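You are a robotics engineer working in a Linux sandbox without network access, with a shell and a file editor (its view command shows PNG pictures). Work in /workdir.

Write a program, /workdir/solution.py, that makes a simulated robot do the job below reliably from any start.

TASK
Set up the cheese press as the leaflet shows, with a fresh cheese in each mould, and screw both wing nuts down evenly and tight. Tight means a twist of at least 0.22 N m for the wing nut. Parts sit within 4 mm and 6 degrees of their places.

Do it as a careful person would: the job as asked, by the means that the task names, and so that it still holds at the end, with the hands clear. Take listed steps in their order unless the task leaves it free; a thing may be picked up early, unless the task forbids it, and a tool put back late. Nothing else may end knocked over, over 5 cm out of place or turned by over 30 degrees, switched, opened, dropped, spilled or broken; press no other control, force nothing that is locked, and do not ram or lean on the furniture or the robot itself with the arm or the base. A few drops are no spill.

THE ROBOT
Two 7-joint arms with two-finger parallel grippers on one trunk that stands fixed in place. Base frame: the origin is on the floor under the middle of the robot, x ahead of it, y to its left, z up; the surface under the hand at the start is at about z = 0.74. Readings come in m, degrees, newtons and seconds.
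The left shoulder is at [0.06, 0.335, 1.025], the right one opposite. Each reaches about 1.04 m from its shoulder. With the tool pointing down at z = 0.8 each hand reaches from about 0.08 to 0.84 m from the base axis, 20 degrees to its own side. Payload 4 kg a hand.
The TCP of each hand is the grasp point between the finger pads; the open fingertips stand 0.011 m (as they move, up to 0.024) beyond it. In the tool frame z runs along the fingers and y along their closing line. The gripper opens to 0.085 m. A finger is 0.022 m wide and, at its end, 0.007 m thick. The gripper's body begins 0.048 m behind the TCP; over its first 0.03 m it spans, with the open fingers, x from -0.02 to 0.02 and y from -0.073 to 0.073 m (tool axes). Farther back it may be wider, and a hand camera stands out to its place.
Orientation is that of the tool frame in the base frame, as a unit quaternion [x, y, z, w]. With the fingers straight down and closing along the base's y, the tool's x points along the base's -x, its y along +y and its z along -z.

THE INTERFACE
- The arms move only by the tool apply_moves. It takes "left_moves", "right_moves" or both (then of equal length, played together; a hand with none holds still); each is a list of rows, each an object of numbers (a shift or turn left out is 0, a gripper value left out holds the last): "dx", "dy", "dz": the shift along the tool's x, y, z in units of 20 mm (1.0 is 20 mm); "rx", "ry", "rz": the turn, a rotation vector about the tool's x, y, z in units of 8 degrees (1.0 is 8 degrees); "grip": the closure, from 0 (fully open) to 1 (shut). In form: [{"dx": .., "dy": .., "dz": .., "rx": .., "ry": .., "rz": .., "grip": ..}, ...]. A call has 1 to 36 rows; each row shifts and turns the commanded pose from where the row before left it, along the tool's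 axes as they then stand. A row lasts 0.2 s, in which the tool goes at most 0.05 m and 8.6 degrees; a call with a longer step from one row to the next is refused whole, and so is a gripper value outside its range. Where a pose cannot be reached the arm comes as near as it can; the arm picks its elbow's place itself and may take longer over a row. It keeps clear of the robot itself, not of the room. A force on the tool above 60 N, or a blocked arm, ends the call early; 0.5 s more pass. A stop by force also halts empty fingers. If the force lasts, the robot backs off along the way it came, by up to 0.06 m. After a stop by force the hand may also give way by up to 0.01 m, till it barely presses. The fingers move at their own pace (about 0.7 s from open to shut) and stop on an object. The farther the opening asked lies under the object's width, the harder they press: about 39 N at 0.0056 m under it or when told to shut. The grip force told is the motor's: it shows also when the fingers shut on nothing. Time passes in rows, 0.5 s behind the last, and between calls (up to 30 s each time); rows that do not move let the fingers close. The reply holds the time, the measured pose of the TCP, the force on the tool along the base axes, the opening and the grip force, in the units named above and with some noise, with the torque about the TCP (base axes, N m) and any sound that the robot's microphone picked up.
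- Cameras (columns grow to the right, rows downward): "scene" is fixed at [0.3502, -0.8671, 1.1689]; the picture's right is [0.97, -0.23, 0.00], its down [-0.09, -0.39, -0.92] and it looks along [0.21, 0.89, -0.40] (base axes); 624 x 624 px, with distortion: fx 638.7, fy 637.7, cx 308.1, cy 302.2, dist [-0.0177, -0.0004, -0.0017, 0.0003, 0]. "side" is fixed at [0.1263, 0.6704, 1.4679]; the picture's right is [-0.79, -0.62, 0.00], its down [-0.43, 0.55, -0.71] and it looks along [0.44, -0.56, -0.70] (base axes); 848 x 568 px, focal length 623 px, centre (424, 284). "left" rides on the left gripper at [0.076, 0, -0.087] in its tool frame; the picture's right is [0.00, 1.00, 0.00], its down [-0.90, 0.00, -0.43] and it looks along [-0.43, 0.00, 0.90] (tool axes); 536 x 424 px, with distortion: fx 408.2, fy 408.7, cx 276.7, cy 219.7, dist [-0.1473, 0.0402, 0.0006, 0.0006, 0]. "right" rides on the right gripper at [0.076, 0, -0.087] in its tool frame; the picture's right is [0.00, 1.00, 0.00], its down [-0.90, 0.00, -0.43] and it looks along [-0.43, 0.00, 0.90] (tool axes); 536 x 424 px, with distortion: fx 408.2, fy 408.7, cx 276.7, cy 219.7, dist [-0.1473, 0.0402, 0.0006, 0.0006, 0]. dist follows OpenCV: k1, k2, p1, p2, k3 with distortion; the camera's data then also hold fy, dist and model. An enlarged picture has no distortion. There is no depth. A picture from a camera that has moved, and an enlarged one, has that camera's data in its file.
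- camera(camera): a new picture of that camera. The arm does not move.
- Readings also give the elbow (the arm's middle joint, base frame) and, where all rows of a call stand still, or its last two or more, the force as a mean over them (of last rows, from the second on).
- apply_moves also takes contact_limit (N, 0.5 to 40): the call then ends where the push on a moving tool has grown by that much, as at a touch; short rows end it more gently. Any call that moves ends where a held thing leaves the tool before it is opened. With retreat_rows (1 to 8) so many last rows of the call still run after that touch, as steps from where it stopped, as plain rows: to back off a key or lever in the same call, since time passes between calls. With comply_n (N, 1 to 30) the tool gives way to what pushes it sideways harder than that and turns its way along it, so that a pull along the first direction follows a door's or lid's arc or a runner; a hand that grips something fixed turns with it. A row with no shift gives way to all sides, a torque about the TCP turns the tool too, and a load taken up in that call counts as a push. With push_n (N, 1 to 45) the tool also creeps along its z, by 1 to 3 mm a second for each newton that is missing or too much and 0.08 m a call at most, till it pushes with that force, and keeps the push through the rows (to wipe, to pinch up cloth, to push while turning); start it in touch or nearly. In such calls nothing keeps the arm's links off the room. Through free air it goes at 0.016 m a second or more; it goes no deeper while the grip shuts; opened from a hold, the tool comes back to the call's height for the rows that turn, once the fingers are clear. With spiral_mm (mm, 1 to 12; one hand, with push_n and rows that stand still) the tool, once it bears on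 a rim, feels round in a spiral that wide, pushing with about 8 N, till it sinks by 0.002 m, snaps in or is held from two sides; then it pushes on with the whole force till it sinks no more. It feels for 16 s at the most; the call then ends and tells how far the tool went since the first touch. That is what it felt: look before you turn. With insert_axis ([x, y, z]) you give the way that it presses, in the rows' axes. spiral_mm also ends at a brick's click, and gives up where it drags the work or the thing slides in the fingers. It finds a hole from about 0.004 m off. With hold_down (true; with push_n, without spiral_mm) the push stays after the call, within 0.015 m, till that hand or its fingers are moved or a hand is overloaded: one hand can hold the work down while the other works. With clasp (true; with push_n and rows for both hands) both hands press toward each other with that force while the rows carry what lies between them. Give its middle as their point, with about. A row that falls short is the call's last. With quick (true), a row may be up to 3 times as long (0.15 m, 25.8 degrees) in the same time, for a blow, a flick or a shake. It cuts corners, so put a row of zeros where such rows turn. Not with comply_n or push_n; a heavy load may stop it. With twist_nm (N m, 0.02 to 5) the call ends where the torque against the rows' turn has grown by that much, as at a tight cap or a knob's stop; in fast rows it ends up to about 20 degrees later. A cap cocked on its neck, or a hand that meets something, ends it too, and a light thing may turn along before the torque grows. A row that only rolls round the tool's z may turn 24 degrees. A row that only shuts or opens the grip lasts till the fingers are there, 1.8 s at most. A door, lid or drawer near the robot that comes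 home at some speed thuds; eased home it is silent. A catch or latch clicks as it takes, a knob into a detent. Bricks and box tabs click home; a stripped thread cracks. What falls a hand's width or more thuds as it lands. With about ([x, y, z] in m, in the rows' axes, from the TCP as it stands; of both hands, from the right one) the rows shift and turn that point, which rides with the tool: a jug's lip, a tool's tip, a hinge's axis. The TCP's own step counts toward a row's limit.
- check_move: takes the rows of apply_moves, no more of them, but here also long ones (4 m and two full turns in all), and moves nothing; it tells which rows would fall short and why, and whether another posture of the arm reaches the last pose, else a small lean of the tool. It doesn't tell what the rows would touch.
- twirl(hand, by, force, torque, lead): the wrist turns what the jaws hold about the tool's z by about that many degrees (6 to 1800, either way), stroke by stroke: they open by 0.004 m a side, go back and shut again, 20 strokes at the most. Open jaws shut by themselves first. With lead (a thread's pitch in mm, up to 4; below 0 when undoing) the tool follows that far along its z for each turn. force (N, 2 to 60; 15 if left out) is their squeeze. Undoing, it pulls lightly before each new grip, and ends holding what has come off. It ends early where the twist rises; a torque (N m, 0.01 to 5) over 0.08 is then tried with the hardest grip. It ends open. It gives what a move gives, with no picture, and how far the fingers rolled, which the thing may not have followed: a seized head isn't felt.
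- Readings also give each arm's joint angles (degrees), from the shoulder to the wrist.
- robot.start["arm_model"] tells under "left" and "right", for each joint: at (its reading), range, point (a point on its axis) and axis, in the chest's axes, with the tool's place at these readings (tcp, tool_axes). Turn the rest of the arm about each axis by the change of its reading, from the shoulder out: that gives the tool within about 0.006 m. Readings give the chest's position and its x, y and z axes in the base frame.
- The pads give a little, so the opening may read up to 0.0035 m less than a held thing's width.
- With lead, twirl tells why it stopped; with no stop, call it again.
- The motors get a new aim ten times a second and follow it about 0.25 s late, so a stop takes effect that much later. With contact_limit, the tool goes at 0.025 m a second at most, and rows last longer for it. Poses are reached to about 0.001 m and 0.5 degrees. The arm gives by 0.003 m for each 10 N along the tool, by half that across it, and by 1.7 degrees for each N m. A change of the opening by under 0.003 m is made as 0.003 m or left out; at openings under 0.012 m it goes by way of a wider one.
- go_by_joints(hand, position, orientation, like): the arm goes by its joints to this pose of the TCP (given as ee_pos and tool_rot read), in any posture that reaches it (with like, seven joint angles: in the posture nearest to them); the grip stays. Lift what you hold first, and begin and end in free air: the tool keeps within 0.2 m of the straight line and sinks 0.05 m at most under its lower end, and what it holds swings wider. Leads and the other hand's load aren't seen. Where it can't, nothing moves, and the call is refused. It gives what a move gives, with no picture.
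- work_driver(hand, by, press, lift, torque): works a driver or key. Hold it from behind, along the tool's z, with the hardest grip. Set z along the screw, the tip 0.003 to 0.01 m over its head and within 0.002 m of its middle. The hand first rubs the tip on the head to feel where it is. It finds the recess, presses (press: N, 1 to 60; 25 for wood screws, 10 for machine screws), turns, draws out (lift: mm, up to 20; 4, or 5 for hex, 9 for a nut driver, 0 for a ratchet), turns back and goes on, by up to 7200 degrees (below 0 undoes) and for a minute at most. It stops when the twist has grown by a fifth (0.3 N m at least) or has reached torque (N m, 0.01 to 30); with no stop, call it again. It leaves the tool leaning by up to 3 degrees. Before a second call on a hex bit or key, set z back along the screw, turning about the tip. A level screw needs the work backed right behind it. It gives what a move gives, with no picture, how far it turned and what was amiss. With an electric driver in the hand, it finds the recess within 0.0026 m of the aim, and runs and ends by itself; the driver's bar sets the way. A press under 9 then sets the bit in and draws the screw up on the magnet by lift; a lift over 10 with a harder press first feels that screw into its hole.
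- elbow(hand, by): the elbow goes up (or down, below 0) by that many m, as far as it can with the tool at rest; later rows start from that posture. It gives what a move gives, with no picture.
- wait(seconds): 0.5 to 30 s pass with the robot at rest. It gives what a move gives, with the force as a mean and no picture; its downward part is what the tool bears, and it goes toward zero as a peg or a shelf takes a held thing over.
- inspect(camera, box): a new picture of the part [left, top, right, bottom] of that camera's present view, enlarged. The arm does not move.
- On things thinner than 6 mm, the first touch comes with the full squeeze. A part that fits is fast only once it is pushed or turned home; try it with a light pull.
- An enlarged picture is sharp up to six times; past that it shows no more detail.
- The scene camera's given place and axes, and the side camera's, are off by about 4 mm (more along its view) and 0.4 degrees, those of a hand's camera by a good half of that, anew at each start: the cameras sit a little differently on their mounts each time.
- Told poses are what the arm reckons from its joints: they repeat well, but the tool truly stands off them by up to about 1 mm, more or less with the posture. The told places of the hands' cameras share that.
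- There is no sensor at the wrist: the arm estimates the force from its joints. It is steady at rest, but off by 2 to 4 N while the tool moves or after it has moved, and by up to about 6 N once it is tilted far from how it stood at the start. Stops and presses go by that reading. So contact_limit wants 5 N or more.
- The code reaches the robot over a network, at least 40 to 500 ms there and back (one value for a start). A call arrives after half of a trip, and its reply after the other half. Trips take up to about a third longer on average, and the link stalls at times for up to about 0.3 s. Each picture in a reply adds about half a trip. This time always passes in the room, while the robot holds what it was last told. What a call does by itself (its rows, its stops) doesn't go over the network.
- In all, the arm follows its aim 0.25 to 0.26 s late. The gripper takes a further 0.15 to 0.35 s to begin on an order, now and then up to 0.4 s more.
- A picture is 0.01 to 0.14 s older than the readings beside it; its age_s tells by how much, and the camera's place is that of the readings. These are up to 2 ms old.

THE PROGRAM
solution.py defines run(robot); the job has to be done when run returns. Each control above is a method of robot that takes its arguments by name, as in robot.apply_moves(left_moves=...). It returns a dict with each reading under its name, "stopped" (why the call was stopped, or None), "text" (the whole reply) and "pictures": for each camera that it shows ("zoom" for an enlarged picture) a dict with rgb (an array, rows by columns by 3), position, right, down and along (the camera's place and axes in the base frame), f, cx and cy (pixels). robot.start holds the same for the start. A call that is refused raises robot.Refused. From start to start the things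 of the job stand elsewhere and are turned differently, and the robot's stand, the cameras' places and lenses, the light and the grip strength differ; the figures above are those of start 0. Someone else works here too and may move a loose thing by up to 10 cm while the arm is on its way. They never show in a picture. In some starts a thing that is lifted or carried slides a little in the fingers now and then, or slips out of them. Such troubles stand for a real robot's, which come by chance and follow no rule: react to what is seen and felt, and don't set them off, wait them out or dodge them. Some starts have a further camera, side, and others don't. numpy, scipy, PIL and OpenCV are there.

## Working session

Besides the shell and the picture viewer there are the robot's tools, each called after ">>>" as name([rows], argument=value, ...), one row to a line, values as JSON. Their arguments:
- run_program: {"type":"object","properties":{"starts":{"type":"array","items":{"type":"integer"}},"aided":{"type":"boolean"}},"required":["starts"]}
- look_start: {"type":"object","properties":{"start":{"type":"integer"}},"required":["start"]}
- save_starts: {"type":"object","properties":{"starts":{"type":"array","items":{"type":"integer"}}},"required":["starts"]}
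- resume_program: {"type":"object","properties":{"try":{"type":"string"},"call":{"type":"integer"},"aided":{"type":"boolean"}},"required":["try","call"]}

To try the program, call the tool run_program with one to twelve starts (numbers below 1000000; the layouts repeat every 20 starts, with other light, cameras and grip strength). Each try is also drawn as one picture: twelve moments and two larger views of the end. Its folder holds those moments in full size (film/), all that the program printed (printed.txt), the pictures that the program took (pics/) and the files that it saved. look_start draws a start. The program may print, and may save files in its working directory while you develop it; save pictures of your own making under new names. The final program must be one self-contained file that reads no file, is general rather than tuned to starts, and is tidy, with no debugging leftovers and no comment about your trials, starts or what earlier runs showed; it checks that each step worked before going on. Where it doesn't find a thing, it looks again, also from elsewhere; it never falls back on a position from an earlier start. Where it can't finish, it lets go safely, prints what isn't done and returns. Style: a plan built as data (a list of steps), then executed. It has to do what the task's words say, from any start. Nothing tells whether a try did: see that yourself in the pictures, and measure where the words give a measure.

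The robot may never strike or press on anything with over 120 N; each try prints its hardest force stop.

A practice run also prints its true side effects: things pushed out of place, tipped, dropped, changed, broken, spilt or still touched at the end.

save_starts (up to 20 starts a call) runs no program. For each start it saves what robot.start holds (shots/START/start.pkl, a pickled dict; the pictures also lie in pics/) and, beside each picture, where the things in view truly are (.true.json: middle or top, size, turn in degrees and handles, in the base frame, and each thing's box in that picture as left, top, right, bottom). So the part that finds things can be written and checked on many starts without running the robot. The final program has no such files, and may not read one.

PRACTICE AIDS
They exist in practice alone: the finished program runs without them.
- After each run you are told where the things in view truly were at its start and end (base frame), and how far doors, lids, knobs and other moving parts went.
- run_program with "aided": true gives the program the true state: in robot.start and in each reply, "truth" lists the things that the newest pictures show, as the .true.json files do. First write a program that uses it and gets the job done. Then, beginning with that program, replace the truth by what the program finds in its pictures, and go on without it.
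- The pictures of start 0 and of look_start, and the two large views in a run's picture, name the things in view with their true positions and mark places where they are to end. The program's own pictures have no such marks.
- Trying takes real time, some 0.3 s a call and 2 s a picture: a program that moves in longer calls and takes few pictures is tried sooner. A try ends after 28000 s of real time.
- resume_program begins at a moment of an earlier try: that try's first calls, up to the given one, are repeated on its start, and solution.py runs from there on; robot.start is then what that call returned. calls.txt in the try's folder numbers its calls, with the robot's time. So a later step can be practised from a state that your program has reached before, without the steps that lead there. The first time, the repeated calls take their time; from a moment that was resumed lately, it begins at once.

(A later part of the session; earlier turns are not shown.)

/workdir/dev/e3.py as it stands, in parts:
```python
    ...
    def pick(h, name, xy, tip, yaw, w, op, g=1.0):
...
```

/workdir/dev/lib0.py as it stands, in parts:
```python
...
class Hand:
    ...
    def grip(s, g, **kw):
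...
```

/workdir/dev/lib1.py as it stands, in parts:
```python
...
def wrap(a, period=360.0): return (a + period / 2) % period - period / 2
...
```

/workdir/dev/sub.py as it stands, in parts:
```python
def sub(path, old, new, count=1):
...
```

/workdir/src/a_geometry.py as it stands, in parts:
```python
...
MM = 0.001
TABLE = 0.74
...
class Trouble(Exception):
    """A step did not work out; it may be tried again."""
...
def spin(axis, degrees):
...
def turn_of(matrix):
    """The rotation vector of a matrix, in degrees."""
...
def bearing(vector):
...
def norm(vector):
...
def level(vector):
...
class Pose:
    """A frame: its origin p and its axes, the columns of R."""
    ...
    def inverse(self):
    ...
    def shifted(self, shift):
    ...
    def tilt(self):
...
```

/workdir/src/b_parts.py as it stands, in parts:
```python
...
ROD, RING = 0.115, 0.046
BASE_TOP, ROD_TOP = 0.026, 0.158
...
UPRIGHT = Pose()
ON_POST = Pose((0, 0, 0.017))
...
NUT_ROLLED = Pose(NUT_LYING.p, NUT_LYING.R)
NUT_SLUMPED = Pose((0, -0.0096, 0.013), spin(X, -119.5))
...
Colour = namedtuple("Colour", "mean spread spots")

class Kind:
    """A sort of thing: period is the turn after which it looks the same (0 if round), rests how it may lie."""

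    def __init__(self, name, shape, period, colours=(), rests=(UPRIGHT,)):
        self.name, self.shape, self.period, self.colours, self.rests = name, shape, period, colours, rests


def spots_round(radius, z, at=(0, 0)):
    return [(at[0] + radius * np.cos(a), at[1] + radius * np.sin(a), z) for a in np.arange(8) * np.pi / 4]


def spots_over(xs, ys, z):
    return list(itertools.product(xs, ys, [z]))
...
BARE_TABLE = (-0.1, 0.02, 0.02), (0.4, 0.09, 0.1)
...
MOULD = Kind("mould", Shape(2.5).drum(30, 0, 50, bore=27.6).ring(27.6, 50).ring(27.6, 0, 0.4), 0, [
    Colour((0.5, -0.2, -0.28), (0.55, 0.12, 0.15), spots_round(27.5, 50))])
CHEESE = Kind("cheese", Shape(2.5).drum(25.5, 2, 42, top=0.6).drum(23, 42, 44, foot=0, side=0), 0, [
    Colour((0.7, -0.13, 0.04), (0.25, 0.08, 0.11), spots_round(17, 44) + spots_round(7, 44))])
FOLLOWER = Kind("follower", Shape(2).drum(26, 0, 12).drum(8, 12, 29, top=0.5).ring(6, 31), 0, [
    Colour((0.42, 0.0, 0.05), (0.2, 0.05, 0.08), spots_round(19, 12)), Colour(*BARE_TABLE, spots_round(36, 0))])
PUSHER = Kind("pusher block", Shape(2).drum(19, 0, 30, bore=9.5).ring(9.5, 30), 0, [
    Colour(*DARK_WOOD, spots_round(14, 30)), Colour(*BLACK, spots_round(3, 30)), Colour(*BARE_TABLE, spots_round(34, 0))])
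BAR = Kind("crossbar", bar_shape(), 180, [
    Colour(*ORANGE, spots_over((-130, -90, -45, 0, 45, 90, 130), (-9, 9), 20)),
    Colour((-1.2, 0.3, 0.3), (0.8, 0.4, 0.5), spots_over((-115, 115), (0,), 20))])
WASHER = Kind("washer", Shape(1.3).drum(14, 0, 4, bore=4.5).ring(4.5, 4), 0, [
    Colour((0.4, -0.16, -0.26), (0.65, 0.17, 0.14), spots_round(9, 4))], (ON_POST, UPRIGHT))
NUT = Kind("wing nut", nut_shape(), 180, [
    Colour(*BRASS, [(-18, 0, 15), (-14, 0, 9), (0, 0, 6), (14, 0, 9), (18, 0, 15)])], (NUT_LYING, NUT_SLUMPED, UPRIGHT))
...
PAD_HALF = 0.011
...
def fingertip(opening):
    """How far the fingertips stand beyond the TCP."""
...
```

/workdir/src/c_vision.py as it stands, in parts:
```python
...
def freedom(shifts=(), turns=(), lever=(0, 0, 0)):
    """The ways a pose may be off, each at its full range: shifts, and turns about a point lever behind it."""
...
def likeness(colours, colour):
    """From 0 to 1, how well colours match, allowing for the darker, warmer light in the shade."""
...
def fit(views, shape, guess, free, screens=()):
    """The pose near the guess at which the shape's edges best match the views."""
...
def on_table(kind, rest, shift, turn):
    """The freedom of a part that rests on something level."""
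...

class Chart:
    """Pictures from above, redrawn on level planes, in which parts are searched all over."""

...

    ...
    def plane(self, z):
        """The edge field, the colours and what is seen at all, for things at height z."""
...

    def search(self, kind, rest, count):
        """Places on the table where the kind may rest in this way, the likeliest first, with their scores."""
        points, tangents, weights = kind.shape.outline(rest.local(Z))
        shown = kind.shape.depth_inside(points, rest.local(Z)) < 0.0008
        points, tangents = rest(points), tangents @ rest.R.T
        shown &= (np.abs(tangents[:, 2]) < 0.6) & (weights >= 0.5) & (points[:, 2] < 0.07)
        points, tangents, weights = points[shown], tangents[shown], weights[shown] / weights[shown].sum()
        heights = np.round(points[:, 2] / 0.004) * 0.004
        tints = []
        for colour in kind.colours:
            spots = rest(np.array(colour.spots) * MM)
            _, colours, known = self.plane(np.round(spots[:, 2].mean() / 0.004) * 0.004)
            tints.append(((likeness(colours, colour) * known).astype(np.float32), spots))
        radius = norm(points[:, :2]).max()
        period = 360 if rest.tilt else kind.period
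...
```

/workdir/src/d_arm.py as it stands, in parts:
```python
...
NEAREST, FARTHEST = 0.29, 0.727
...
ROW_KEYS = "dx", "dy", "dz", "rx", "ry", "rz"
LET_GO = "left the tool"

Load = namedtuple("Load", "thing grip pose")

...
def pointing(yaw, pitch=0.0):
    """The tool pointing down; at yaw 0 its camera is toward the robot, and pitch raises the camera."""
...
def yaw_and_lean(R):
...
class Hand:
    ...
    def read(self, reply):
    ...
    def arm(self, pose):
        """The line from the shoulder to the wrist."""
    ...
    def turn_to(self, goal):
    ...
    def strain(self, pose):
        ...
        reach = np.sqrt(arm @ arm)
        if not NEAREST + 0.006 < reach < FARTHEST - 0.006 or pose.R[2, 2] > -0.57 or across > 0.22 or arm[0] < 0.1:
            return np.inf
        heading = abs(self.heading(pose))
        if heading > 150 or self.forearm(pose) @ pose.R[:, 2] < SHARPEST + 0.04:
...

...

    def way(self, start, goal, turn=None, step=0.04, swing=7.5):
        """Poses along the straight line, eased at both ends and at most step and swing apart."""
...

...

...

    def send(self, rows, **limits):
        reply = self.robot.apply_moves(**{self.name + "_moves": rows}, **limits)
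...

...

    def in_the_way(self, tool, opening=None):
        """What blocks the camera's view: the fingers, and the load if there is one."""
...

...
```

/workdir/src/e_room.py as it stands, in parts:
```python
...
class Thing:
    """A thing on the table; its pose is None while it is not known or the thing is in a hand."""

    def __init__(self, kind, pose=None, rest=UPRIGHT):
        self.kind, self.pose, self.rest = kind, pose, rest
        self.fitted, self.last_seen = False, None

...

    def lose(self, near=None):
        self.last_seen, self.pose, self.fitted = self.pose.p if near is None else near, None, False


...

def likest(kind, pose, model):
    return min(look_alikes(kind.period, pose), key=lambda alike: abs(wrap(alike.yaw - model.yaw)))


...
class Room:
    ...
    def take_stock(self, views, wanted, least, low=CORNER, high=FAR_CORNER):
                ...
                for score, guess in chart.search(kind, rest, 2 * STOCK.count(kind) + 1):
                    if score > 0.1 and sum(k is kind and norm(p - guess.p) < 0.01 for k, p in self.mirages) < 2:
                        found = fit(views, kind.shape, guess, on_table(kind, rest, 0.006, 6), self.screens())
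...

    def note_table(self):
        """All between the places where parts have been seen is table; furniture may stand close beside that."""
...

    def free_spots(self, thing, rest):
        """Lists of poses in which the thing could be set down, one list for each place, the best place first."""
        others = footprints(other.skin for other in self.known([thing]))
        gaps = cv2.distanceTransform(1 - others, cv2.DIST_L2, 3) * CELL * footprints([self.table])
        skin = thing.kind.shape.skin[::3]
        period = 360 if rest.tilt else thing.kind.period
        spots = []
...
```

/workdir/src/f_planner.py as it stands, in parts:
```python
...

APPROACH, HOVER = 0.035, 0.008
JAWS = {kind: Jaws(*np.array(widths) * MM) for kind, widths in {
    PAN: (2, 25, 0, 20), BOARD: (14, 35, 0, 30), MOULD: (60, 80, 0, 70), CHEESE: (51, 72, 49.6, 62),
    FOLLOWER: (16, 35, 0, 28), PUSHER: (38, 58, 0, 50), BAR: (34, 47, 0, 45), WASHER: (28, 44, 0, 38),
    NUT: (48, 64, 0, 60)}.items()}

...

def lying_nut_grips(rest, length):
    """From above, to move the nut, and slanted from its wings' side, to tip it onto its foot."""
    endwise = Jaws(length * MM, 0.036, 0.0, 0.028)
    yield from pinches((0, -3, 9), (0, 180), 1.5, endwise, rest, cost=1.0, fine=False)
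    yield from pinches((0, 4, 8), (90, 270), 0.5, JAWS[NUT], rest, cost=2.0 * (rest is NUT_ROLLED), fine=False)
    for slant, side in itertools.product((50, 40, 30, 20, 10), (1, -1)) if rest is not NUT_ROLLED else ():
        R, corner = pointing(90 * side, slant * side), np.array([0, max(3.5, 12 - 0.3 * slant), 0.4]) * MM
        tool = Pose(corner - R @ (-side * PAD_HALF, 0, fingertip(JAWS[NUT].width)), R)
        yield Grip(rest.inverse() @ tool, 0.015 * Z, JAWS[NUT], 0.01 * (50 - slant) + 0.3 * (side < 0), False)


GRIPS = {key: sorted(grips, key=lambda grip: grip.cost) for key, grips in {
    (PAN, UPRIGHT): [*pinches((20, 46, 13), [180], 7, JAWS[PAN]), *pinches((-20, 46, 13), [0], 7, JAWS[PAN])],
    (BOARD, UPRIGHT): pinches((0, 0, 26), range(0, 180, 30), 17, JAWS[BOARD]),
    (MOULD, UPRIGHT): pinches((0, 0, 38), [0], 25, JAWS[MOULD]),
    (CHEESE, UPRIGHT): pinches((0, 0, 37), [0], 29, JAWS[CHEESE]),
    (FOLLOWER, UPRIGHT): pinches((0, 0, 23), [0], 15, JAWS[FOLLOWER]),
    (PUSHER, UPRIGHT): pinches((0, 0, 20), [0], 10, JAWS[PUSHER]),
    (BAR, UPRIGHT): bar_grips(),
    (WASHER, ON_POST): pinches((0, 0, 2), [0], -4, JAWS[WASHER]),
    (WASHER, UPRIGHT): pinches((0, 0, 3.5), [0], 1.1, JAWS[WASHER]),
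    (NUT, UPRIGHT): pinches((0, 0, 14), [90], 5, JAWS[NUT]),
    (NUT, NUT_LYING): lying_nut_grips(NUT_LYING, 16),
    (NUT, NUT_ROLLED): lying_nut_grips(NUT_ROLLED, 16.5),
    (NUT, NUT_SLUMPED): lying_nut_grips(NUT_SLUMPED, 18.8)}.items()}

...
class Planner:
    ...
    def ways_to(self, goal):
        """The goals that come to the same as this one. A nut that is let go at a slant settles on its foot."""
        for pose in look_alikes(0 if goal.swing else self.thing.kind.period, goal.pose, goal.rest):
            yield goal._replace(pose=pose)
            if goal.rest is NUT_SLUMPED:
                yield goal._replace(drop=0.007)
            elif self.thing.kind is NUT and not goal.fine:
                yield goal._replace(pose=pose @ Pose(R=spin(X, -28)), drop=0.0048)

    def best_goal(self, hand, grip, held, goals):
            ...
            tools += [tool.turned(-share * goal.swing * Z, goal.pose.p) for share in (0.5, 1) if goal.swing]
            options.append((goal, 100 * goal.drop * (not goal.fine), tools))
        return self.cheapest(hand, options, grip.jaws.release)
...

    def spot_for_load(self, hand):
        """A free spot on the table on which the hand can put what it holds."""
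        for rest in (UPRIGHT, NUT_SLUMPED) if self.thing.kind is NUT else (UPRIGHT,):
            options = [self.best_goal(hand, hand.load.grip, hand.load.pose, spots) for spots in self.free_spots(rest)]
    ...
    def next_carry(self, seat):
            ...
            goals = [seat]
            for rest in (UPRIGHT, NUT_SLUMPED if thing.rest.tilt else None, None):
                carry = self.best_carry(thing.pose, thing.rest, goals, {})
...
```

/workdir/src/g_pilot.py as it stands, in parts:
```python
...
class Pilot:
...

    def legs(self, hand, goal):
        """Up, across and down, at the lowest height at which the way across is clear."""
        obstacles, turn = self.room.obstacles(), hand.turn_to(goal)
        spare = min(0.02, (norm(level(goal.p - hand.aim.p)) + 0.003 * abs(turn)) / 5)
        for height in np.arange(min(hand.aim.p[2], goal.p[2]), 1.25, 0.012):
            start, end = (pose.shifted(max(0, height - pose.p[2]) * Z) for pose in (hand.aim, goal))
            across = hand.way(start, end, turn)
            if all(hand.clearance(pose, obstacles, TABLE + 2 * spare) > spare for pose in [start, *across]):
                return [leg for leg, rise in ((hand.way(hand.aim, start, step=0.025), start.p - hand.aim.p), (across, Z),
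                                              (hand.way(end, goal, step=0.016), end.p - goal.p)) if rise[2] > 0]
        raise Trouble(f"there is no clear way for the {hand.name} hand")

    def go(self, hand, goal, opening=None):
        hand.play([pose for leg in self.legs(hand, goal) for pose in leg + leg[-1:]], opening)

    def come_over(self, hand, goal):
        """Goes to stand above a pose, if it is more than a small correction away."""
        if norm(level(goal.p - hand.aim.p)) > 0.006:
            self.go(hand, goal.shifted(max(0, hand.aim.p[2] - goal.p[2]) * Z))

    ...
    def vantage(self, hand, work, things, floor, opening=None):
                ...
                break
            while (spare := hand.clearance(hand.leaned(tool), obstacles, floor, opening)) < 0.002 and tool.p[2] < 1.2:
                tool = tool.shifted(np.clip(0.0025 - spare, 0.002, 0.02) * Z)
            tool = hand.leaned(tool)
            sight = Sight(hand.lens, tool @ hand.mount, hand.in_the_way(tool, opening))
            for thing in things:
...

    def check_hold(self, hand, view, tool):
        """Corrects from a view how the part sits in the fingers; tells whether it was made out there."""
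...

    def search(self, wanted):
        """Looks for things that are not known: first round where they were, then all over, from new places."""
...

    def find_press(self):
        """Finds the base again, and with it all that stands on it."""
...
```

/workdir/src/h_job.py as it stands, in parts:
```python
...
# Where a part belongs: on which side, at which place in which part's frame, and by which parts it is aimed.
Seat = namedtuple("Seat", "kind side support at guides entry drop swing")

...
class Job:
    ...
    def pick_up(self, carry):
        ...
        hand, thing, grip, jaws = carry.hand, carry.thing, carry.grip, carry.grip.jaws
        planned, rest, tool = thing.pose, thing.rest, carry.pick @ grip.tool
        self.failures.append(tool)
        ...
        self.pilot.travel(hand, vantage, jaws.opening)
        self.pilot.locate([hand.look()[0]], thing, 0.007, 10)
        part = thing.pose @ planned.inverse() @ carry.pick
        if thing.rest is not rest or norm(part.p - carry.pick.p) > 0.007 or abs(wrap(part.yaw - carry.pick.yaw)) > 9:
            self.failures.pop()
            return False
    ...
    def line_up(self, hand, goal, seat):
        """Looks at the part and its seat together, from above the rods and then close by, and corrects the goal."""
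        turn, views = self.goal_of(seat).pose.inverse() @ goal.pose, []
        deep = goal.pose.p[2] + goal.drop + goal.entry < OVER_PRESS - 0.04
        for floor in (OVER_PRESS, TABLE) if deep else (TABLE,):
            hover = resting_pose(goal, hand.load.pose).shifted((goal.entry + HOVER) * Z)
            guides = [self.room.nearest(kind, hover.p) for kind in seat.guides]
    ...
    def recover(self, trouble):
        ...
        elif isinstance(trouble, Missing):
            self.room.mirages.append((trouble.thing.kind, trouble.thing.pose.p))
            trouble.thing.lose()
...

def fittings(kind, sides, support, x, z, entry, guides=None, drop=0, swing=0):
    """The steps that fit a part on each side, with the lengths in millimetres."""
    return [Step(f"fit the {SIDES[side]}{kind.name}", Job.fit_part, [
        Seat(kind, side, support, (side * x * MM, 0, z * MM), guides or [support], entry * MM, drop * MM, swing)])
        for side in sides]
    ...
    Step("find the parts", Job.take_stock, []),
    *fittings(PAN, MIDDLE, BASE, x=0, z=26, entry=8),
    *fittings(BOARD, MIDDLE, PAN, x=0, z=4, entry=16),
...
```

```bash
cd /workdir && cp -r src /workdir/src_030
cat > /tmp/ed1.py <<'E'
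exec(open('dev/sub.py').read())
# ---- parts
sub('b','''class Kind:
    """A sort of thing: period is the turn after which it looks the same (0 if round), rests how it may lie."""

    def __init__(self, name, shape, period, colours=(), rests=(UPRIGHT,)):
        self.name, self.shape, self.period, self.colours, self.rests = name, shape, period, colours, rests
''','''class Kind:
    """A sort of thing. Its period is the turn after which it looks the same, or 0 if it is round; its rests
    are how it is laid out, and its tumbles how else it may lie after a fall."""

    def __init__(self, name, shape, period, colours=(), rests=(UPRIGHT,), tilts=()):
        self.name, self.shape, self.period, self.colours, self.rests = name, shape, period, colours, rests
        self.tumbles = [self.tipped(tilt) for tilt in tilts]

    def tipped(self, tilt):
        R = spin(X, -tilt)
        return Pose((0, -(R @ self.shape.bounds.mean(0))[1], -(self.shape.skin @ R[2]).min()), R)
''')
sub('b','spots_round(27.5, 50))])','spots_round(27.5, 50))], tilts=(30, 60, 90))')
sub('b','spots_round(17, 44) + spots_round(7, 44))])','spots_round(17, 44) + spots_round(7, 44))], tilts=(30, 60, 90))')
sub('b','Colour(*BARE_TABLE, spots_round(36, 0))])','Colour(*BARE_TABLE, spots_round(36, 0))],\n    tilts=(30, 60, 90, 112, 135, 160))')
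sub('b','Colour(*BARE_TABLE, spots_round(34, 0))])','Colour(*BARE_TABLE, spots_round(34, 0))],\n    tilts=(30, 60, 90))')
sub('b','spots_over((-115, 115), (0,), 20))])','spots_over((-115, 115), (0,), 20))], tilts=(90,))')
sub('b','spots_round(9, 4))], (ON_POST, UPRIGHT))','spots_round(9, 4))], (ON_POST, UPRIGHT), (30, 60))')
# ---- vision
sub('c','''class Chart:''','''def anyhow(kind, pose, shift, turn):
    """The freedom of a part that lies on anything and at any tilt."""
    axes = pose.R.T[:3 if kind.period else 2]
    return freedom(shift * np.eye(3), turn * axes, -pose.R @ kind.shape.bounds.mean(0))


class Chart:''')
sub('c','''    def search(self, kind, rest, count):
        """Places on the table where the kind may rest in this way, the likeliest first, with their scores."""
''','''    def tints(self, kind, rest):
        """The spots of a part's colours, each with the likeness to that colour at their height."""
        patches = [(colour, rest(np.array(colour.spots) * MM)) for colour in kind.colours]
        if rest not in kind.rests:
            skin = rest(kind.shape.skin)
            top = skin[skin[:, 2] >= np.quantile(skin[:, 2], 0.8)]
            patches = [(kind.colours[0], top) if rest.tilt and kind is not NUT else patches[0]]
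        for colour, spots in patches:
            _, colours, known = self.plane(np.round(spots[:, 2].mean() / 0.004) * 0.004)
            yield (likeness(colours, colour) * known).astype(np.float32), spots

    def search(self, kind, rest, count):
        """Places where the kind may rest in this way, the likeliest first, with their scores."""
''')
sub('c','(points[:, 2] < 0.07)','(points[:, 2] < points[:, 2].min() + 0.07)')
sub('c','''        tints = []
        for colour in kind.colours:
            spots = rest(np.array(colour.spots) * MM)
            _, colours, known = self.plane(np.round(spots[:, 2].mean() / 0.004) * 0.004)
            tints.append(((likeness(colours, colour) * known).astype(np.float32), spots))
''','''        tints = list(self.tints(kind, rest))
''')
# ---- arm
sub('d','''        if not NEAREST + 0.006 < reach < FARTHEST - 0.006 or pose.R[2, 2] > -0.57 or across > 0.22 or arm[0] < 0.1:
            return np.inf
''','''        ahead = 0.19 if -self.side * arm[1] > 0.22 else 0.1
        if not NEAREST + 0.006 < reach < FARTHEST - 0.006 or pose.R[2, 2] > -0.42 or across > 0.22 or arm[0] < ahead:
            return np.inf
''')
a=open('src/d_arm.py').read(); i=a.index('    def way(self'); j=a.index('    def send(')
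open('src/d_arm.py','w').write(a[:i]+'''    def line(self, start, goal, turn=None):
        """The pose at any share of the straight way, on which the yaw changes by about turn."""
        (yaw, lean), (goal_yaw, goal_lean) = yaw_and_lean(start.R), yaw_and_lean(goal.R)
        turn = wrap(goal_yaw - yaw) if turn is None else turn + wrap(goal_yaw - yaw - turn)
        return lambda t: Pose(start.p + t * (goal.p - start.p),
                              spin(lean + t * (goal_lean - lean), 1) @ pointing(yaw + t * turn))

    def way(self, start, goal, turn=None, step=0.04, detour=np.zeros((len(SHARES), 3))):
        """Poses along the straight line or a detour from it, eased at both ends and at most step apart."""
        line = self.line(start, goal, turn)

        def at(t):
            return self.leaned(line(t).shifted([np.interp(t, SHARES, offsets) for offsets in detour.T]))

        poses = [at(t) for t in SHARES]
        progress = np.cumsum([0] + [max(norm(b.p - a.p) / step, norm(turn_of(a.R.T @ b.R)) / 7.5, 1e-9)
                                    for a, b in zip(poses, poses[1:])])
        strides = np.ones(int(progress[-1] + 2) if progress[-1] > 0.5 else 1)
        strides[[0, -1]] = 0.5
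        return [at(t) for t in np.interp(np.cumsum(strides) / strides.sum() * progress[-1], progress, SHARES)]

'''+a[j:])
sub('d','LET_GO = "left the tool"\n','LET_GO = "left the tool"\nSHARES = np.linspace(0, 1, 21)\n')
sub('d','''    def in_the_way(''','''    def raised(self, tool, obstacles, floor, spare, opening=None):
        """The pose, raised just as far as it takes to have so much room to spare."""
        while (short := spare - self.clearance(self.leaned(tool), obstacles, floor, opening)) > 0:
            if tool.p[2] > 1.25:
                raise Trouble(f"there is no clear way for the {self.name} hand")
            tool = tool.shifted(np.clip(short + 0.0005, 0.002, 0.02) * Z)
        return tool

    def in_the_way(''')
# ---- room
sub('e','''    """A thing on the table; its pose is None while it is not known or the thing is in a hand."""''','''    """A thing on the table; its pose is None while it is not known or the thing is in a hand.
    After a fall it may lie awry: on anything, and only roughly as in its rest."""''')
sub('e','self.fitted, self.last_seen = False, None','self.fitted, self.awry, self.last_seen = False, False, None')
sub('e','''        self.last_seen, self.pose, self.fitted = self.pose.p if near is None else near, None, False
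''','''        self.last_seen, self.pose = self.pose.p if near is None else near, None
        self.fitted = self.awry = False

    def lie_awry(self, pose):
        """Notes a pose with the rest that is nearest to it; a round part's x axis is taken as the level one."""
        rests = [rest for rest in (*self.kind.rests, *self.kind.tumbles) if rest is not ON_POST]
        self.rest, self.awry = min(rests, key=lambda rest: abs(rest.tilt - pose.tilt)), True
        level_x = spin(Z, bearing(pose.R[:, 2]) - 90) @ spin(X, -pose.tilt)
        turned_round = self.rest.tilt and pose.R[:, 0] @ level_x[:, 0] < 0
        self.pose = pose @ Pose(R=spin(Z, 180 * turned_round)) if self.kind.period else Pose(pose.p, level_x)
''')
sub('e','''    def note_table(self):''','''    def find_stray(self, views, thing, least, low=CORNER, high=FAR_CORNER, lifts=(0,)):
        """Searches views from above for a thing that may have come to lie in any way, at any of the lifts."""
        kind, chart, finds = thing.kind, Chart(views, low, high), []
        rests = [*kind.rests, *(rest.shifted(lift * Z) for rest in (*kind.rests, *kind.tumbles) for lift in lifts
                                if rest is not ON_POST)]
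        guesses = [(score, guess, rest) for rest in rests for score, guess in chart.search(kind, rest, 3)
                   if not self.accounted_for(kind, guess)]
        guesses.sort(key=lambda guess: -guess[0] * (1.5 if guess[2] in kind.rests else 1))
        for score, guess, rest in guesses[:14]:
            regular = rest in kind.rests
            free = on_table(kind, rest, 0.006, 6) if regular else anyhow(kind, guess, 0.008, 14)
            found = fit(views, kind.shape, guess, free, self.screens())
            merit = np.sqrt(max(score, 0) * found.quality * min(1, found.seen / len(views) / 0.4)) * (1.12 if regular else 1)
            if not self.accounted_for(kind, found.pose):
                finds.append((merit, found.pose, rest))
        merit, pose, rest = max(finds, key=lambda find: find[0], default=(0, None, None))
        if merit > least and rest in kind.rests:
            thing.pose, thing.rest = pose, rest
        elif merit > least:
            thing.lie_awry(pose)

    def accounted_for(self, kind, pose):
        """Whether a known thing of the kind is at that place, or close looks have found none there."""
        middle = kind.shape.bounds.mean(0)
        return (any(norm(thing.pose(middle) - pose(middle)) < 0.025 for thing in self.known() if thing.kind is kind)
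                or sum(sort is kind and norm(seen(middle) - pose(middle)) < 0.012 for sort, seen in self.mirages) > 1)

    def note_table(self):''')
sub('e','''if score > 0.1 and sum(k is kind and norm(p - guess.p) < 0.01 for k, p in self.mirages) < 2:''','''if score > 0.1 and not self.accounted_for(kind, guess):''')
sub('e','''    def free_spots(self, thing, rest):
        """Lists of poses in which the thing could be set down, one list for each place, the best place first."""
        others = footprints(other.skin for other in self.known([thing]))
        gaps = cv2.distanceTransform(1 - others, cv2.DIST_L2, 3) * CELL * footprints([self.table])
        skin = thing.kind.shape.skin[::3]
''','''    def free_table(self, without=()):
        """A floor plan of how far each place on the table is from the nearest thing."""
        things = footprints(thing.skin for thing in self.known(without))
        return cv2.distanceTransform(1 - things, cv2.DIST_L2, 3) * CELL * footprints([self.table])

    def detour(self, line):
        """The bend that keeps a load over free table and away from the rods, as far as that is worth it."""
        gaps, rods = self.free_table(), self.base.pose(np.outer((-1, 1), ROD * X))

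        def risk(bend):
            points = line + bend
            by_rod = norm(points[:, None, :2] - rods[:, :2]).min(1) < 0.09
            risks = 1 + 3 * (plan_values(gaps, points) < 0.025) + 4 * by_rod + 99 * (points[:, 0] < 0.27)
            return risks[1:] @ norm(np.diff(points, axis=0))

        bulges = itertools.product(np.arange(-4, 3) * 0.04, np.arange(-2, 3) * 0.04, [0])
        return min((np.outer(4 * SHARES * (1 - SHARES), bulge) for bulge in bulges), key=risk)

    def free_spots(self, thing, rest):
        """Lists of poses in which the thing could be set down, one list for each place, the best place first."""
        gaps, skin = self.free_table([thing]), thing.kind.shape.skin[::3]
''')
# ---- planner
a=open('src/f_planner.py').read(); i=a.index('def lying_nut_grips'); j=a.index('GRIPS = {')
open('src/f_planner.py','w').write(a[:i]+'''def lying_nut_grips(rest, length):
    """Endwise, to move the nut, and by its wing tips, of which one may lie right on the table."""
    endwise = Jaws(length * MM, 0.036, 0.0, 0.028)
    yield from pinches((0, -3, 9), (0, 180), 1.5, endwise, rest, cost=1.0, fine=False)
    for slant, side in itertools.product((0,) if rest is NUT_ROLLED else range(-30, 51, 10), (1, -1)):
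        R, corner = pointing(90 * side, slant * side), np.array([0, max(3.5, 12 - 0.3 * abs(slant)), 0.4]) * MM
        lowest = -side * PAD_HALF * np.sign(slant)
        tool = Pose(corner * (1, 1 if slant else 0.5, 1) - R @ (lowest, 0, fingertip(JAWS[NUT].width)), R)
        yield Grip(rest.inverse() @ tool, 0.015 * Z, JAWS[NUT], 0.01 * (50 - slant) + 0.3 * (side < 0), False)


def tumbled_grips(kind, rest, height, jaws):
    """Across a round part that has tipped over, at a point on its axis; best slanted from its top's side."""
    point = height * MM * Z
    for slant, side, depth in itertools.product(range(-45, 61, 15), (1, -1), (0.008, 0.004)):
        R = pointing(90 * side, slant * side)
        tool = Pose(rest(point) + (depth - fingertip(jaws.width)) * R[:, 2], R)
        cost = 0.01 * abs(slant - rest.tilt / 2) + 0.3 * (side < 0) + 0.5 * (depth < 0.008)
        yield Grip(rest.inverse() @ tool, point, jaws, cost, False)


'''+a[j:])
sub('f','''    (NUT, NUT_SLUMPED): lying_nut_grips(NUT_SLUMPED, 18.8)}.items()}''','''    (NUT, NUT_SLUMPED): lying_nut_grips(NUT_SLUMPED, 18.8),
    (BAR, *BAR.tumbles): [grip for x in (-40, 0, 40) for grip in pinches(
        (x, 0, 26), (0, 180), 17, Jaws(0.02, 0.04, 0.0, 0.05), *BAR.tumbles, fine=False)],
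    **{(kind, rest): tumbled_grips(kind, rest, height, JAWS[like])
       for kind, height, like in ((MOULD, 36, MOULD), (CHEESE, 30, CHEESE), (FOLLOWER, 6, DISC), (PUSHER, 20, PUSHER),
                                  (WASHER, 2, WASHER)) for rest in kind.tumbles}}.items()}''')
sub('f','''    NUT: (48, 64, 0, 60)}.items()}''','''    NUT: (48, 64, 0, 60), DISC: (52, 72, 0, 64)}.items()}''')
sub('f','''APPROACH, HOVER = 0.035, 0.008
''','''APPROACH, HOVER = 0.035, 0.008
DISC = "the follower's disc"
# The greatest tilts at which parts may be let go and still fall onto their feet.
SLANTS = {NUT: (28,), MOULD: (28,), CHEESE: (28,), PUSHER: (28,), FOLLOWER: (28, 45, 55), WASHER: (28, 45), BAR: (45,)}
''')
sub('f','''        """The goals that come to the same as this one. A nut that is let go at a slant settles on its foot."""
        for pose in look_alikes(0 if goal.swing else self.thing.kind.period, goal.pose, goal.rest):
            yield goal._replace(pose=pose)
            if goal.rest is NUT_SLUMPED:
                yield goal._replace(drop=0.007)
            elif self.thing.kind is NUT and not goal.fine:
                yield goal._replace(pose=pose @ Pose(R=spin(X, -28)), drop=0.0048)
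''','''        """The goals that come to the same as this one. A part that is let go at a slant settles on its foot."""
        kind = self.thing.kind
        slants = SLANTS[kind] if self.thing.rest.tilt and goal.rest is UPRIGHT and not goal.fine else ()
        slanted = [kind.tipped(slant) for slant in slants]
        for pose in look_alikes(0 if goal.swing else kind.period, goal.pose, goal.rest):
            yield goal._replace(pose=pose)
            for rest in slanted:
                yield goal._replace(pose=pose @ Pose(R=rest.R), drop=rest.p[2] + 0.0006)
''')
sub('f','options.append((goal, 100 * goal.drop * (not goal.fine), tools))','options.append((goal, 0.017 * goal.pose.tilt * (goal.rest is UPRIGHT), tools))')
sub('f','for rest in (UPRIGHT, NUT_SLUMPED) if self.thing.kind is NUT else (UPRIGHT,):','for rest in (UPRIGHT, *self.on_its_side()):')
sub('f','''    def spot_for_load(self, hand):''','''    def on_its_side(self):
        """The rest in which the thing is put down if it cannot be stood up at once."""
        if self.thing.kind is NUT:
            return [NUT_ROLLED] * bool(self.thing.rest.tilt)
        return [rest for rest in self.thing.kind.tumbles if abs(rest.tilt - 90) < 1 and self.thing.rest.tilt]

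    def spot_for_load(self, hand):''')
sub('f','for rest in (UPRIGHT, NUT_SLUMPED if thing.rest.tilt else None, None):','for rest in (UPRIGHT, *self.on_its_side(), None):')
# ---- pilot
a=open('src/g_pilot.py').read(); i=a.index('    def legs('); j=a.index('    def go(')
open('src/g_pilot.py','w').write(a[:i]+'''    def legs(self, hand, goal):
        """Up, across and down; a load is carried no higher than it takes to clear what is in its way."""
        obstacles, turn = self.room.obstacles(), hand.turn_to(goal)
        spare = min(0.02, (norm(level(goal.p - hand.aim.p)) + 0.003 * abs(turn)) / 5)
        poses = list(map(hand.line(hand.aim, goal, turn), SHARES))
        line = np.array([pose.p for pose in poses])
        points = line + (self.room.detour(line) if hand.load else 0)
        if hand.load:
            points[:, 2] = line[:, 2].min()
        needs = [hand.raised(Pose(point, pose.R), obstacles, TABLE + 2 * spare, spare).p[2]
                 for point, pose in zip(points, poses)]
        needs[0], needs[-1] = max(needs[0], line[0, 2]), max(needs[-1], line[-1, 2])
        points[:, 2] = (needs - (norm(points[:, None, :2] - points[:, :2]) - 0.035).clip(0)).max(1)
        start, end = Pose(points[0], hand.aim.R), Pose(points[-1], goal.R)
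        legs = [hand.way(hand.aim, start, step=0.025), hand.way(hand.aim, goal, turn, detour=points - line),
                hand.way(end, goal, step=0.016)]
        return [leg for leg, rise in zip(legs, (start.p - hand.aim.p, Z, end.p - goal.p)) if rise[2] > 1e-6]

'''+a[j:])
sub('g','''            while (spare := hand.clearance(hand.leaned(tool), obstacles, floor, opening)) < 0.002 and tool.p[2] < 1.2:
                tool = tool.shifted(np.clip(0.0025 - spare, 0.002, 0.02) * Z)
            tool = hand.leaned(tool)
''','''            tool = hand.leaned(hand.raised(tool, obstacles, floor, 0.002, opening))
''')
sub('g','''    def check_hold(''','''    def locate_awry(self, view, thing):
        """Corrects the pose of a thing that has fallen."""
        found = fit([view], thing.kind.shape, thing.pose, anyhow(thing.kind, thing.pose, 0.008, 10), self.room.screens(thing))
        if found.quality < CONVINCING or found.doubt > 0.002:
            raise Missing(thing)
        thing.lie_awry(found.pose)

    def check_hold(''')
a=open('src/g_pilot.py').read(); i=a.index('    def search('); j=a.index('    def find_press(')
open('src/g_pilot.py','w').write(a[:i]+'''    def search_round(self, thing):
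        """Looks for a lost thing round where it was, on the table and on top of the other things."""
        near = thing.last_seen
        x, y = near[:2].clip((0.33, -0.5), (0.68, 0.5))
        hand = min(self.hands, key=lambda hand: (bool(hand.load), -hand.side * y))
        y = hand.side * max(hand.side * y, -0.15)
        views = [self.look_down(hand, x + dx, y + dy, 1.17) for dx, dy in ((-0.05, 0.05), (-0.05, -0.05), (0.03, 0))]
        lifts = np.arange(0, min(near[2] - TABLE, ROD_TOP) + 0.016, 0.016)
        self.room.find_stray(views, thing, 0.33, near[:2] - 0.17, near[:2] + 0.17, lifts)

    def search(self, wanted):
        """Looks for things that are not known: first round where they were, then all over, from new places."""
        strays = [thing for thing in wanted if thing.last_seen is not None]
        for thing in strays:
            self.search_round(thing)
        for ahead, outward, least in (0, 0, 0.33), (-0.06, 0.07, 0.29), (0.03, -0.08, 0.25):
            wanted = [thing for thing in wanted if not thing.pose]
            if wanted:
                views = [self.look_down(hand, x + ahead, (y + outward) * hand.side, 1.19)
                         for hand in self.hands for x, y in SURVEY]
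                self.room.take_stock(views, [thing for thing in wanted if thing not in strays], least)
                for thing in set(wanted) & set(strays):
                    self.room.find_stray(views, thing, least)
        return [thing for thing in wanted if not thing.pose]

'''+a[j:])
# ---- job
sub('h','Seat = namedtuple("Seat", "kind side support at guides entry drop swing")','Seat = namedtuple("Seat", "kind side support at guides floors entry drop swing")')
sub('h','''        """Looks at the part and its seat together, from above the rods and then close by, and corrects the goal."""
        turn, views = self.goal_of(seat).pose.inverse() @ goal.pose, []
        deep = goal.pose.p[2] + goal.drop + goal.entry < OVER_PRESS - 0.04
        for floor in (OVER_PRESS, TABLE) if deep else (TABLE,):
''','''        """Looks at the part and its seat together, from above each of the seat's floors, and corrects the goal."""
        turn, views = self.goal_of(seat).pose.inverse() @ goal.pose, []
        for floor in seat.floors:
''')
sub('h','''def fittings(kind, sides, support, x, z, entry, guides=None, drop=0, swing=0):''','''def fittings(kind, sides, support, x, z, entry, guides=None, floors=(TABLE,), drop=0, swing=0):''')
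sub('h','guides or [support], entry * MM','guides or [support], floors, entry * MM')
sub('h','x=0, z=26, entry=8)','x=0, z=26, entry=8, floors=(OVER_PRESS, TABLE))')
sub('h','''        self.pilot.locate([hand.look()[0]], thing, 0.007, 10)
        part = thing.pose @ planned.inverse() @ carry.pick
        if thing.rest is not rest or norm(part.p - carry.pick.p) > 0.007 or abs(wrap(part.yaw - carry.pick.yaw)) > 9:
''','''        if thing.awry:
            self.pilot.locate_awry(hand.look()[0], thing)
        else:
            self.pilot.locate([hand.look()[0]], thing, 0.007, 10)
        part = likest(thing.kind, thing.pose, carry.pick, rest)
        if thing.rest is not rest or norm(part.p - carry.pick.p) > 0.007 or norm(turn_of(part.R.T @ carry.pick.R)) > 9:
''')
sub('h','planned, rest, tool = thing.pose, thing.rest, carry.pick @ grip.tool','rest, tool = thing.rest, carry.pick @ grip.tool')
sub('e','''def likest(kind, pose, model):
    return min(look_alikes(kind.period, pose), key=lambda alike: abs(wrap(alike.yaw - model.yaw)))''','''def likest(kind, pose, model, rest=UPRIGHT):
    return max(look_alikes(kind.period, pose, rest), key=lambda alike: np.trace(alike.R.T @ model.R))''')
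sub('h','self.room.mirages.append((trouble.thing.kind, trouble.thing.pose.p))','self.room.mirages.append((trouble.thing.kind, trouble.thing.pose))')
E
python /tmp/ed1.py && cat dev/sub.py dev/p1.py && awk '$1>=184 && $1<=205' runs/030_start5/log.txt | cut -c1-170
```

```text
def sub(path, old, new, count=1):
    path='/workdir/src/'+{'a':'a_geometry','b':'b_parts','c':'c_vision','d':'d_arm','e':'e_room','f':'f_planner','g':'g_pilot','h':'h_job'}[path]+'.py'
    s=open(path).read(); assert s.count(old)>=1, (path, old); assert count!=1 or s.count(old)==1, ('many',old); open(path,'w').write(s.replace(old,new))
exec(open('/workdir/dev/load.py').read())
class R: pass
for s in map(int,sys.argv[1:]):
    robot=R(); robot.start=pickle.load(open(f'/workdir/shots/{s}/start.pkl','rb'))
    T={}
    for f in glob.glob(f'/workdir/shots/{s}/pics/*.true.json'):
        for t in json.load(open(f))['things']: T[t['name'],tuple(t['centre'])]=t
    job=Job(robot); room=job.room
    for t in T.values():
        if t['name'] not in KIND: continue
        th=[x for x in room.things if x.kind is KIND[t['name']] and not x.pose][0]; th.pose=truepose(t); th.rest=th.kind.rests[0]
    miss=[t.kind.name for t in room.things if not t.pose and t.kind is not LEAFLET]
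    if miss: print(s,'missing',miss); continue
    posts=[t.pose.p for t in room.loose(WASHER)]; room.washer_rest.pose=Pose.flat(*np.mean(posts,0)[:2],TABLE,bearing(posts[0]-posts[1]))
    room.note_table(); room.add_rods(); out=[]; t0=time.time()
    try:
      for step in PLAN:
        if step.action is not Job.fit_part: continue
        seat=step.details[0]
        for n in range(6):
            t1=time.time(); c=job.choose(seat); dt=time.time()-t1; tool=c.pick@c.grip.tool
            lean=np.degrees(np.arccos(-tool.R[2,2]))
            out.append('%s%s%s:%.1f%s%s'%(c.thing.kind.name[:3] if c.thing.kind not in(PAN,NUT,BOARD) else {PAN:'pan',NUT:'nut',BOARD:'boa'}[c.thing.kind],c.hand.name[0].upper(),'' if c.goal.fine else '~',c.cost%10,'/%d'%round(lean) if lean>1 else '','[%.0fs]'%dt if dt>3 else ''))
            c.thing.pose,c.thing.rest=levelled(c.goal.pose,c.goal.rest),c.goal.rest
            if c.goal.fine: c.thing.pose=likest(c.thing.kind,c.thing.pose,room.base.pose); room.add_to_press(c.thing); break
        else: out.append('LOOP')
    except GiveUp as e: out.append('GIVEUP '+str(e))
    print(s,'%.0fs'%(time.time()-t0),*out,flush=True)
185 382s    #62 check_hold follower q 0.60 seen 0.64 doubt 0.46 dist 150 moved (0.2 -0.3 -0.2) (0.4 0.2 -0.0) err(0.2 0.2 -0.8) tilt 0.5/0
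185 382s    #62 check_hold follower q 0.61 seen 0.64 doubt 0.57 dist 150 moved (0.1 -0.1 -0.2) (0.9 0.5 -0.0) err(0.2 0.3 -0.8) tilt 1.0/0
185 382s    #62 locate mould q 0.52 seen 0.79 doubt 0.19 dist 264 moved (0.7 1.1 0.0) (0.0 0.0 0.0) err(-0.5 1.6 0.0) tilt 0.0/0
185 382s    #62 locate mould q 0.52 seen 0.79 doubt 0.19 dist 264 moved (0.7 1.1 0.0) (0.0 0.0 0.0) err(-0.5 1.6 0.0) tilt 0.0/0
187 384s    #63 check_hold follower q 0.58 seen 0.65 doubt 0.46 dist 150 moved (-0.1 0.1 -0.1) (0.2 0.1 -0.0) err(-0.0 0.4 -0.9) tilt 0.3/0
187 384s    #63 check_hold follower q 0.58 seen 0.65 doubt 0.56 dist 150 moved (-0.2 0.3 -0.2) (0.4 0.2 -0.0) err(-0.1 0.5 -1.0) tilt 0.5/0
187 384s    #63 locate mould q 0.65 seen 0.55 doubt 0.15 dist 199 moved (0.7 -0.4 0.0) (0.0 0.0 0.0) err(0.2 1.2 0.0) tilt 0.0/0
187 384s    #63 locate mould q 0.56 seen 1.35 doubt 0.12 dist 264 moved (-0.1 0.0 0.0) (0.0 0.0 0.0) err(0.1 1.2 0.0) tilt 0.0/0
188 387s    feel off (-0.1 -0.4 0.3) rot (-0.2 -0.1 -0.3) F [0.9 0.3 2.3]
189 387s    #64 check_hold follower q 0.49 seen 0.59 doubt 0.51 dist 150 moved (0.2 -0.3 0.1) (-0.1 -0.1 -0.0) err(0.4 0.9 -1.4) tilt 0.2/1
189 387s    #64 check_hold follower q 0.59 seen 0.58 doubt 0.68 dist 150 moved (2.1 -3.9 0.7) (2.4 1.3 0.0) err(2.7 -3.3 -0.8) tilt 2.7/1
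193 392s    #65 confirm follower q 0.46 seen 0.88 doubt 0.58 dist 172 moved (0.1 1.1 4.9) (0.0 0.0 0.0) err(2.3 -3.1 4.4) tilt 0.0/0
193 392s TROUBLE Trouble the follower lies 6.3 mm off its place
194 394s  pick follower left cost 0.0 (561 15 866) yaw 149 lean 0 -> (559 18 861) yaw 149 lean 0 fine
196 397s    #66 locate follower q 0.46 seen 0.89 doubt 0.18 dist 182 moved (-0.7 2.0 0.0) (0.0 0.0 0.0) err(1.6 -1.2 4.4) tilt 0.0/0
196 397s    #66 locate follower q 0.46 seen 0.89 doubt 0.18 dist 182 moved (-0.7 2.0 0.0) (0.0 0.0 0.0) err(1.5 -1.2 4.4) tilt 0.0/0
197 400s    feel off (-0.2 -0.3 -0.1) rot (0.2 0.2 0.1) F [0.4 0.  0.2]
200 405s    held 0.0155 37.8
202 406s    #67 check_hold follower q 0.34 seen 0.67 doubt 0.57 dist 151 moved (-0.7 0.5 -0.6) (0.7 1.1 0.0) err(1.4 -0.1 2.8) tilt 1.3/0
202 406s    #67 check_hold follower q 0.63 seen 0.66 doubt 0.54 dist 151 moved (-1.6 1.0 -4.7) (0.3 0.4 0.0) err(0.3 0.5 -1.3) tilt 0.5/0
202 406s    #67 locate mould q 0.50 seen 0.68 doubt 0.21 dist 271 moved (-0.4 -0.3 0.0) (0.0 0.0 0.0) err(-0.3 0.9 0.0) tilt 0.0/0
202 406s    #67 locate mould q 0.50 seen 0.68 doubt 0.21 dist 271 moved (-0.4 -0.3 0.0) (0.0 0.0 0.0) err(-0.3 0.9 0.0) tilt 0.0/0
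204 408s    #68 check_hold follower q 0.59 seen 0.67 doubt 0.45 dist 156 moved (-0.1 0.0 -0.1) (0.0 0.0 -0.0) err(0.1 0.7 -1.5) tilt 0.2/0
204 408s    #68 check_hold follower q 0.60 seen 0.67 doubt 0.55 dist 156 moved (-0.2 0.1 -0.3) (0.1 0.1 -0.0) err(0.1 0.7 -1.7) tilt 0.2/0
204 408s    #68 locate mould q 0.63 seen 0.58 doubt 0.15 dist 208 moved (-0.0 0.3 0.0) (0.0 0.0 0.0) err(-0.4 1.2 0.0) tilt 0.0/0
204 408s    #68 locate mould q 0.55 seen 1.25 doubt 0.13 dist 271 moved (0.0 -0.1 0.0) (0.0 0.0 0.0) err(-0.4 1.1 0.0) tilt 0.0/0
205 412s    feel off (0.4 -0.5 0.5) rot (-0.1 0.1 -0.1) F [0.  0.3 0.7]
```

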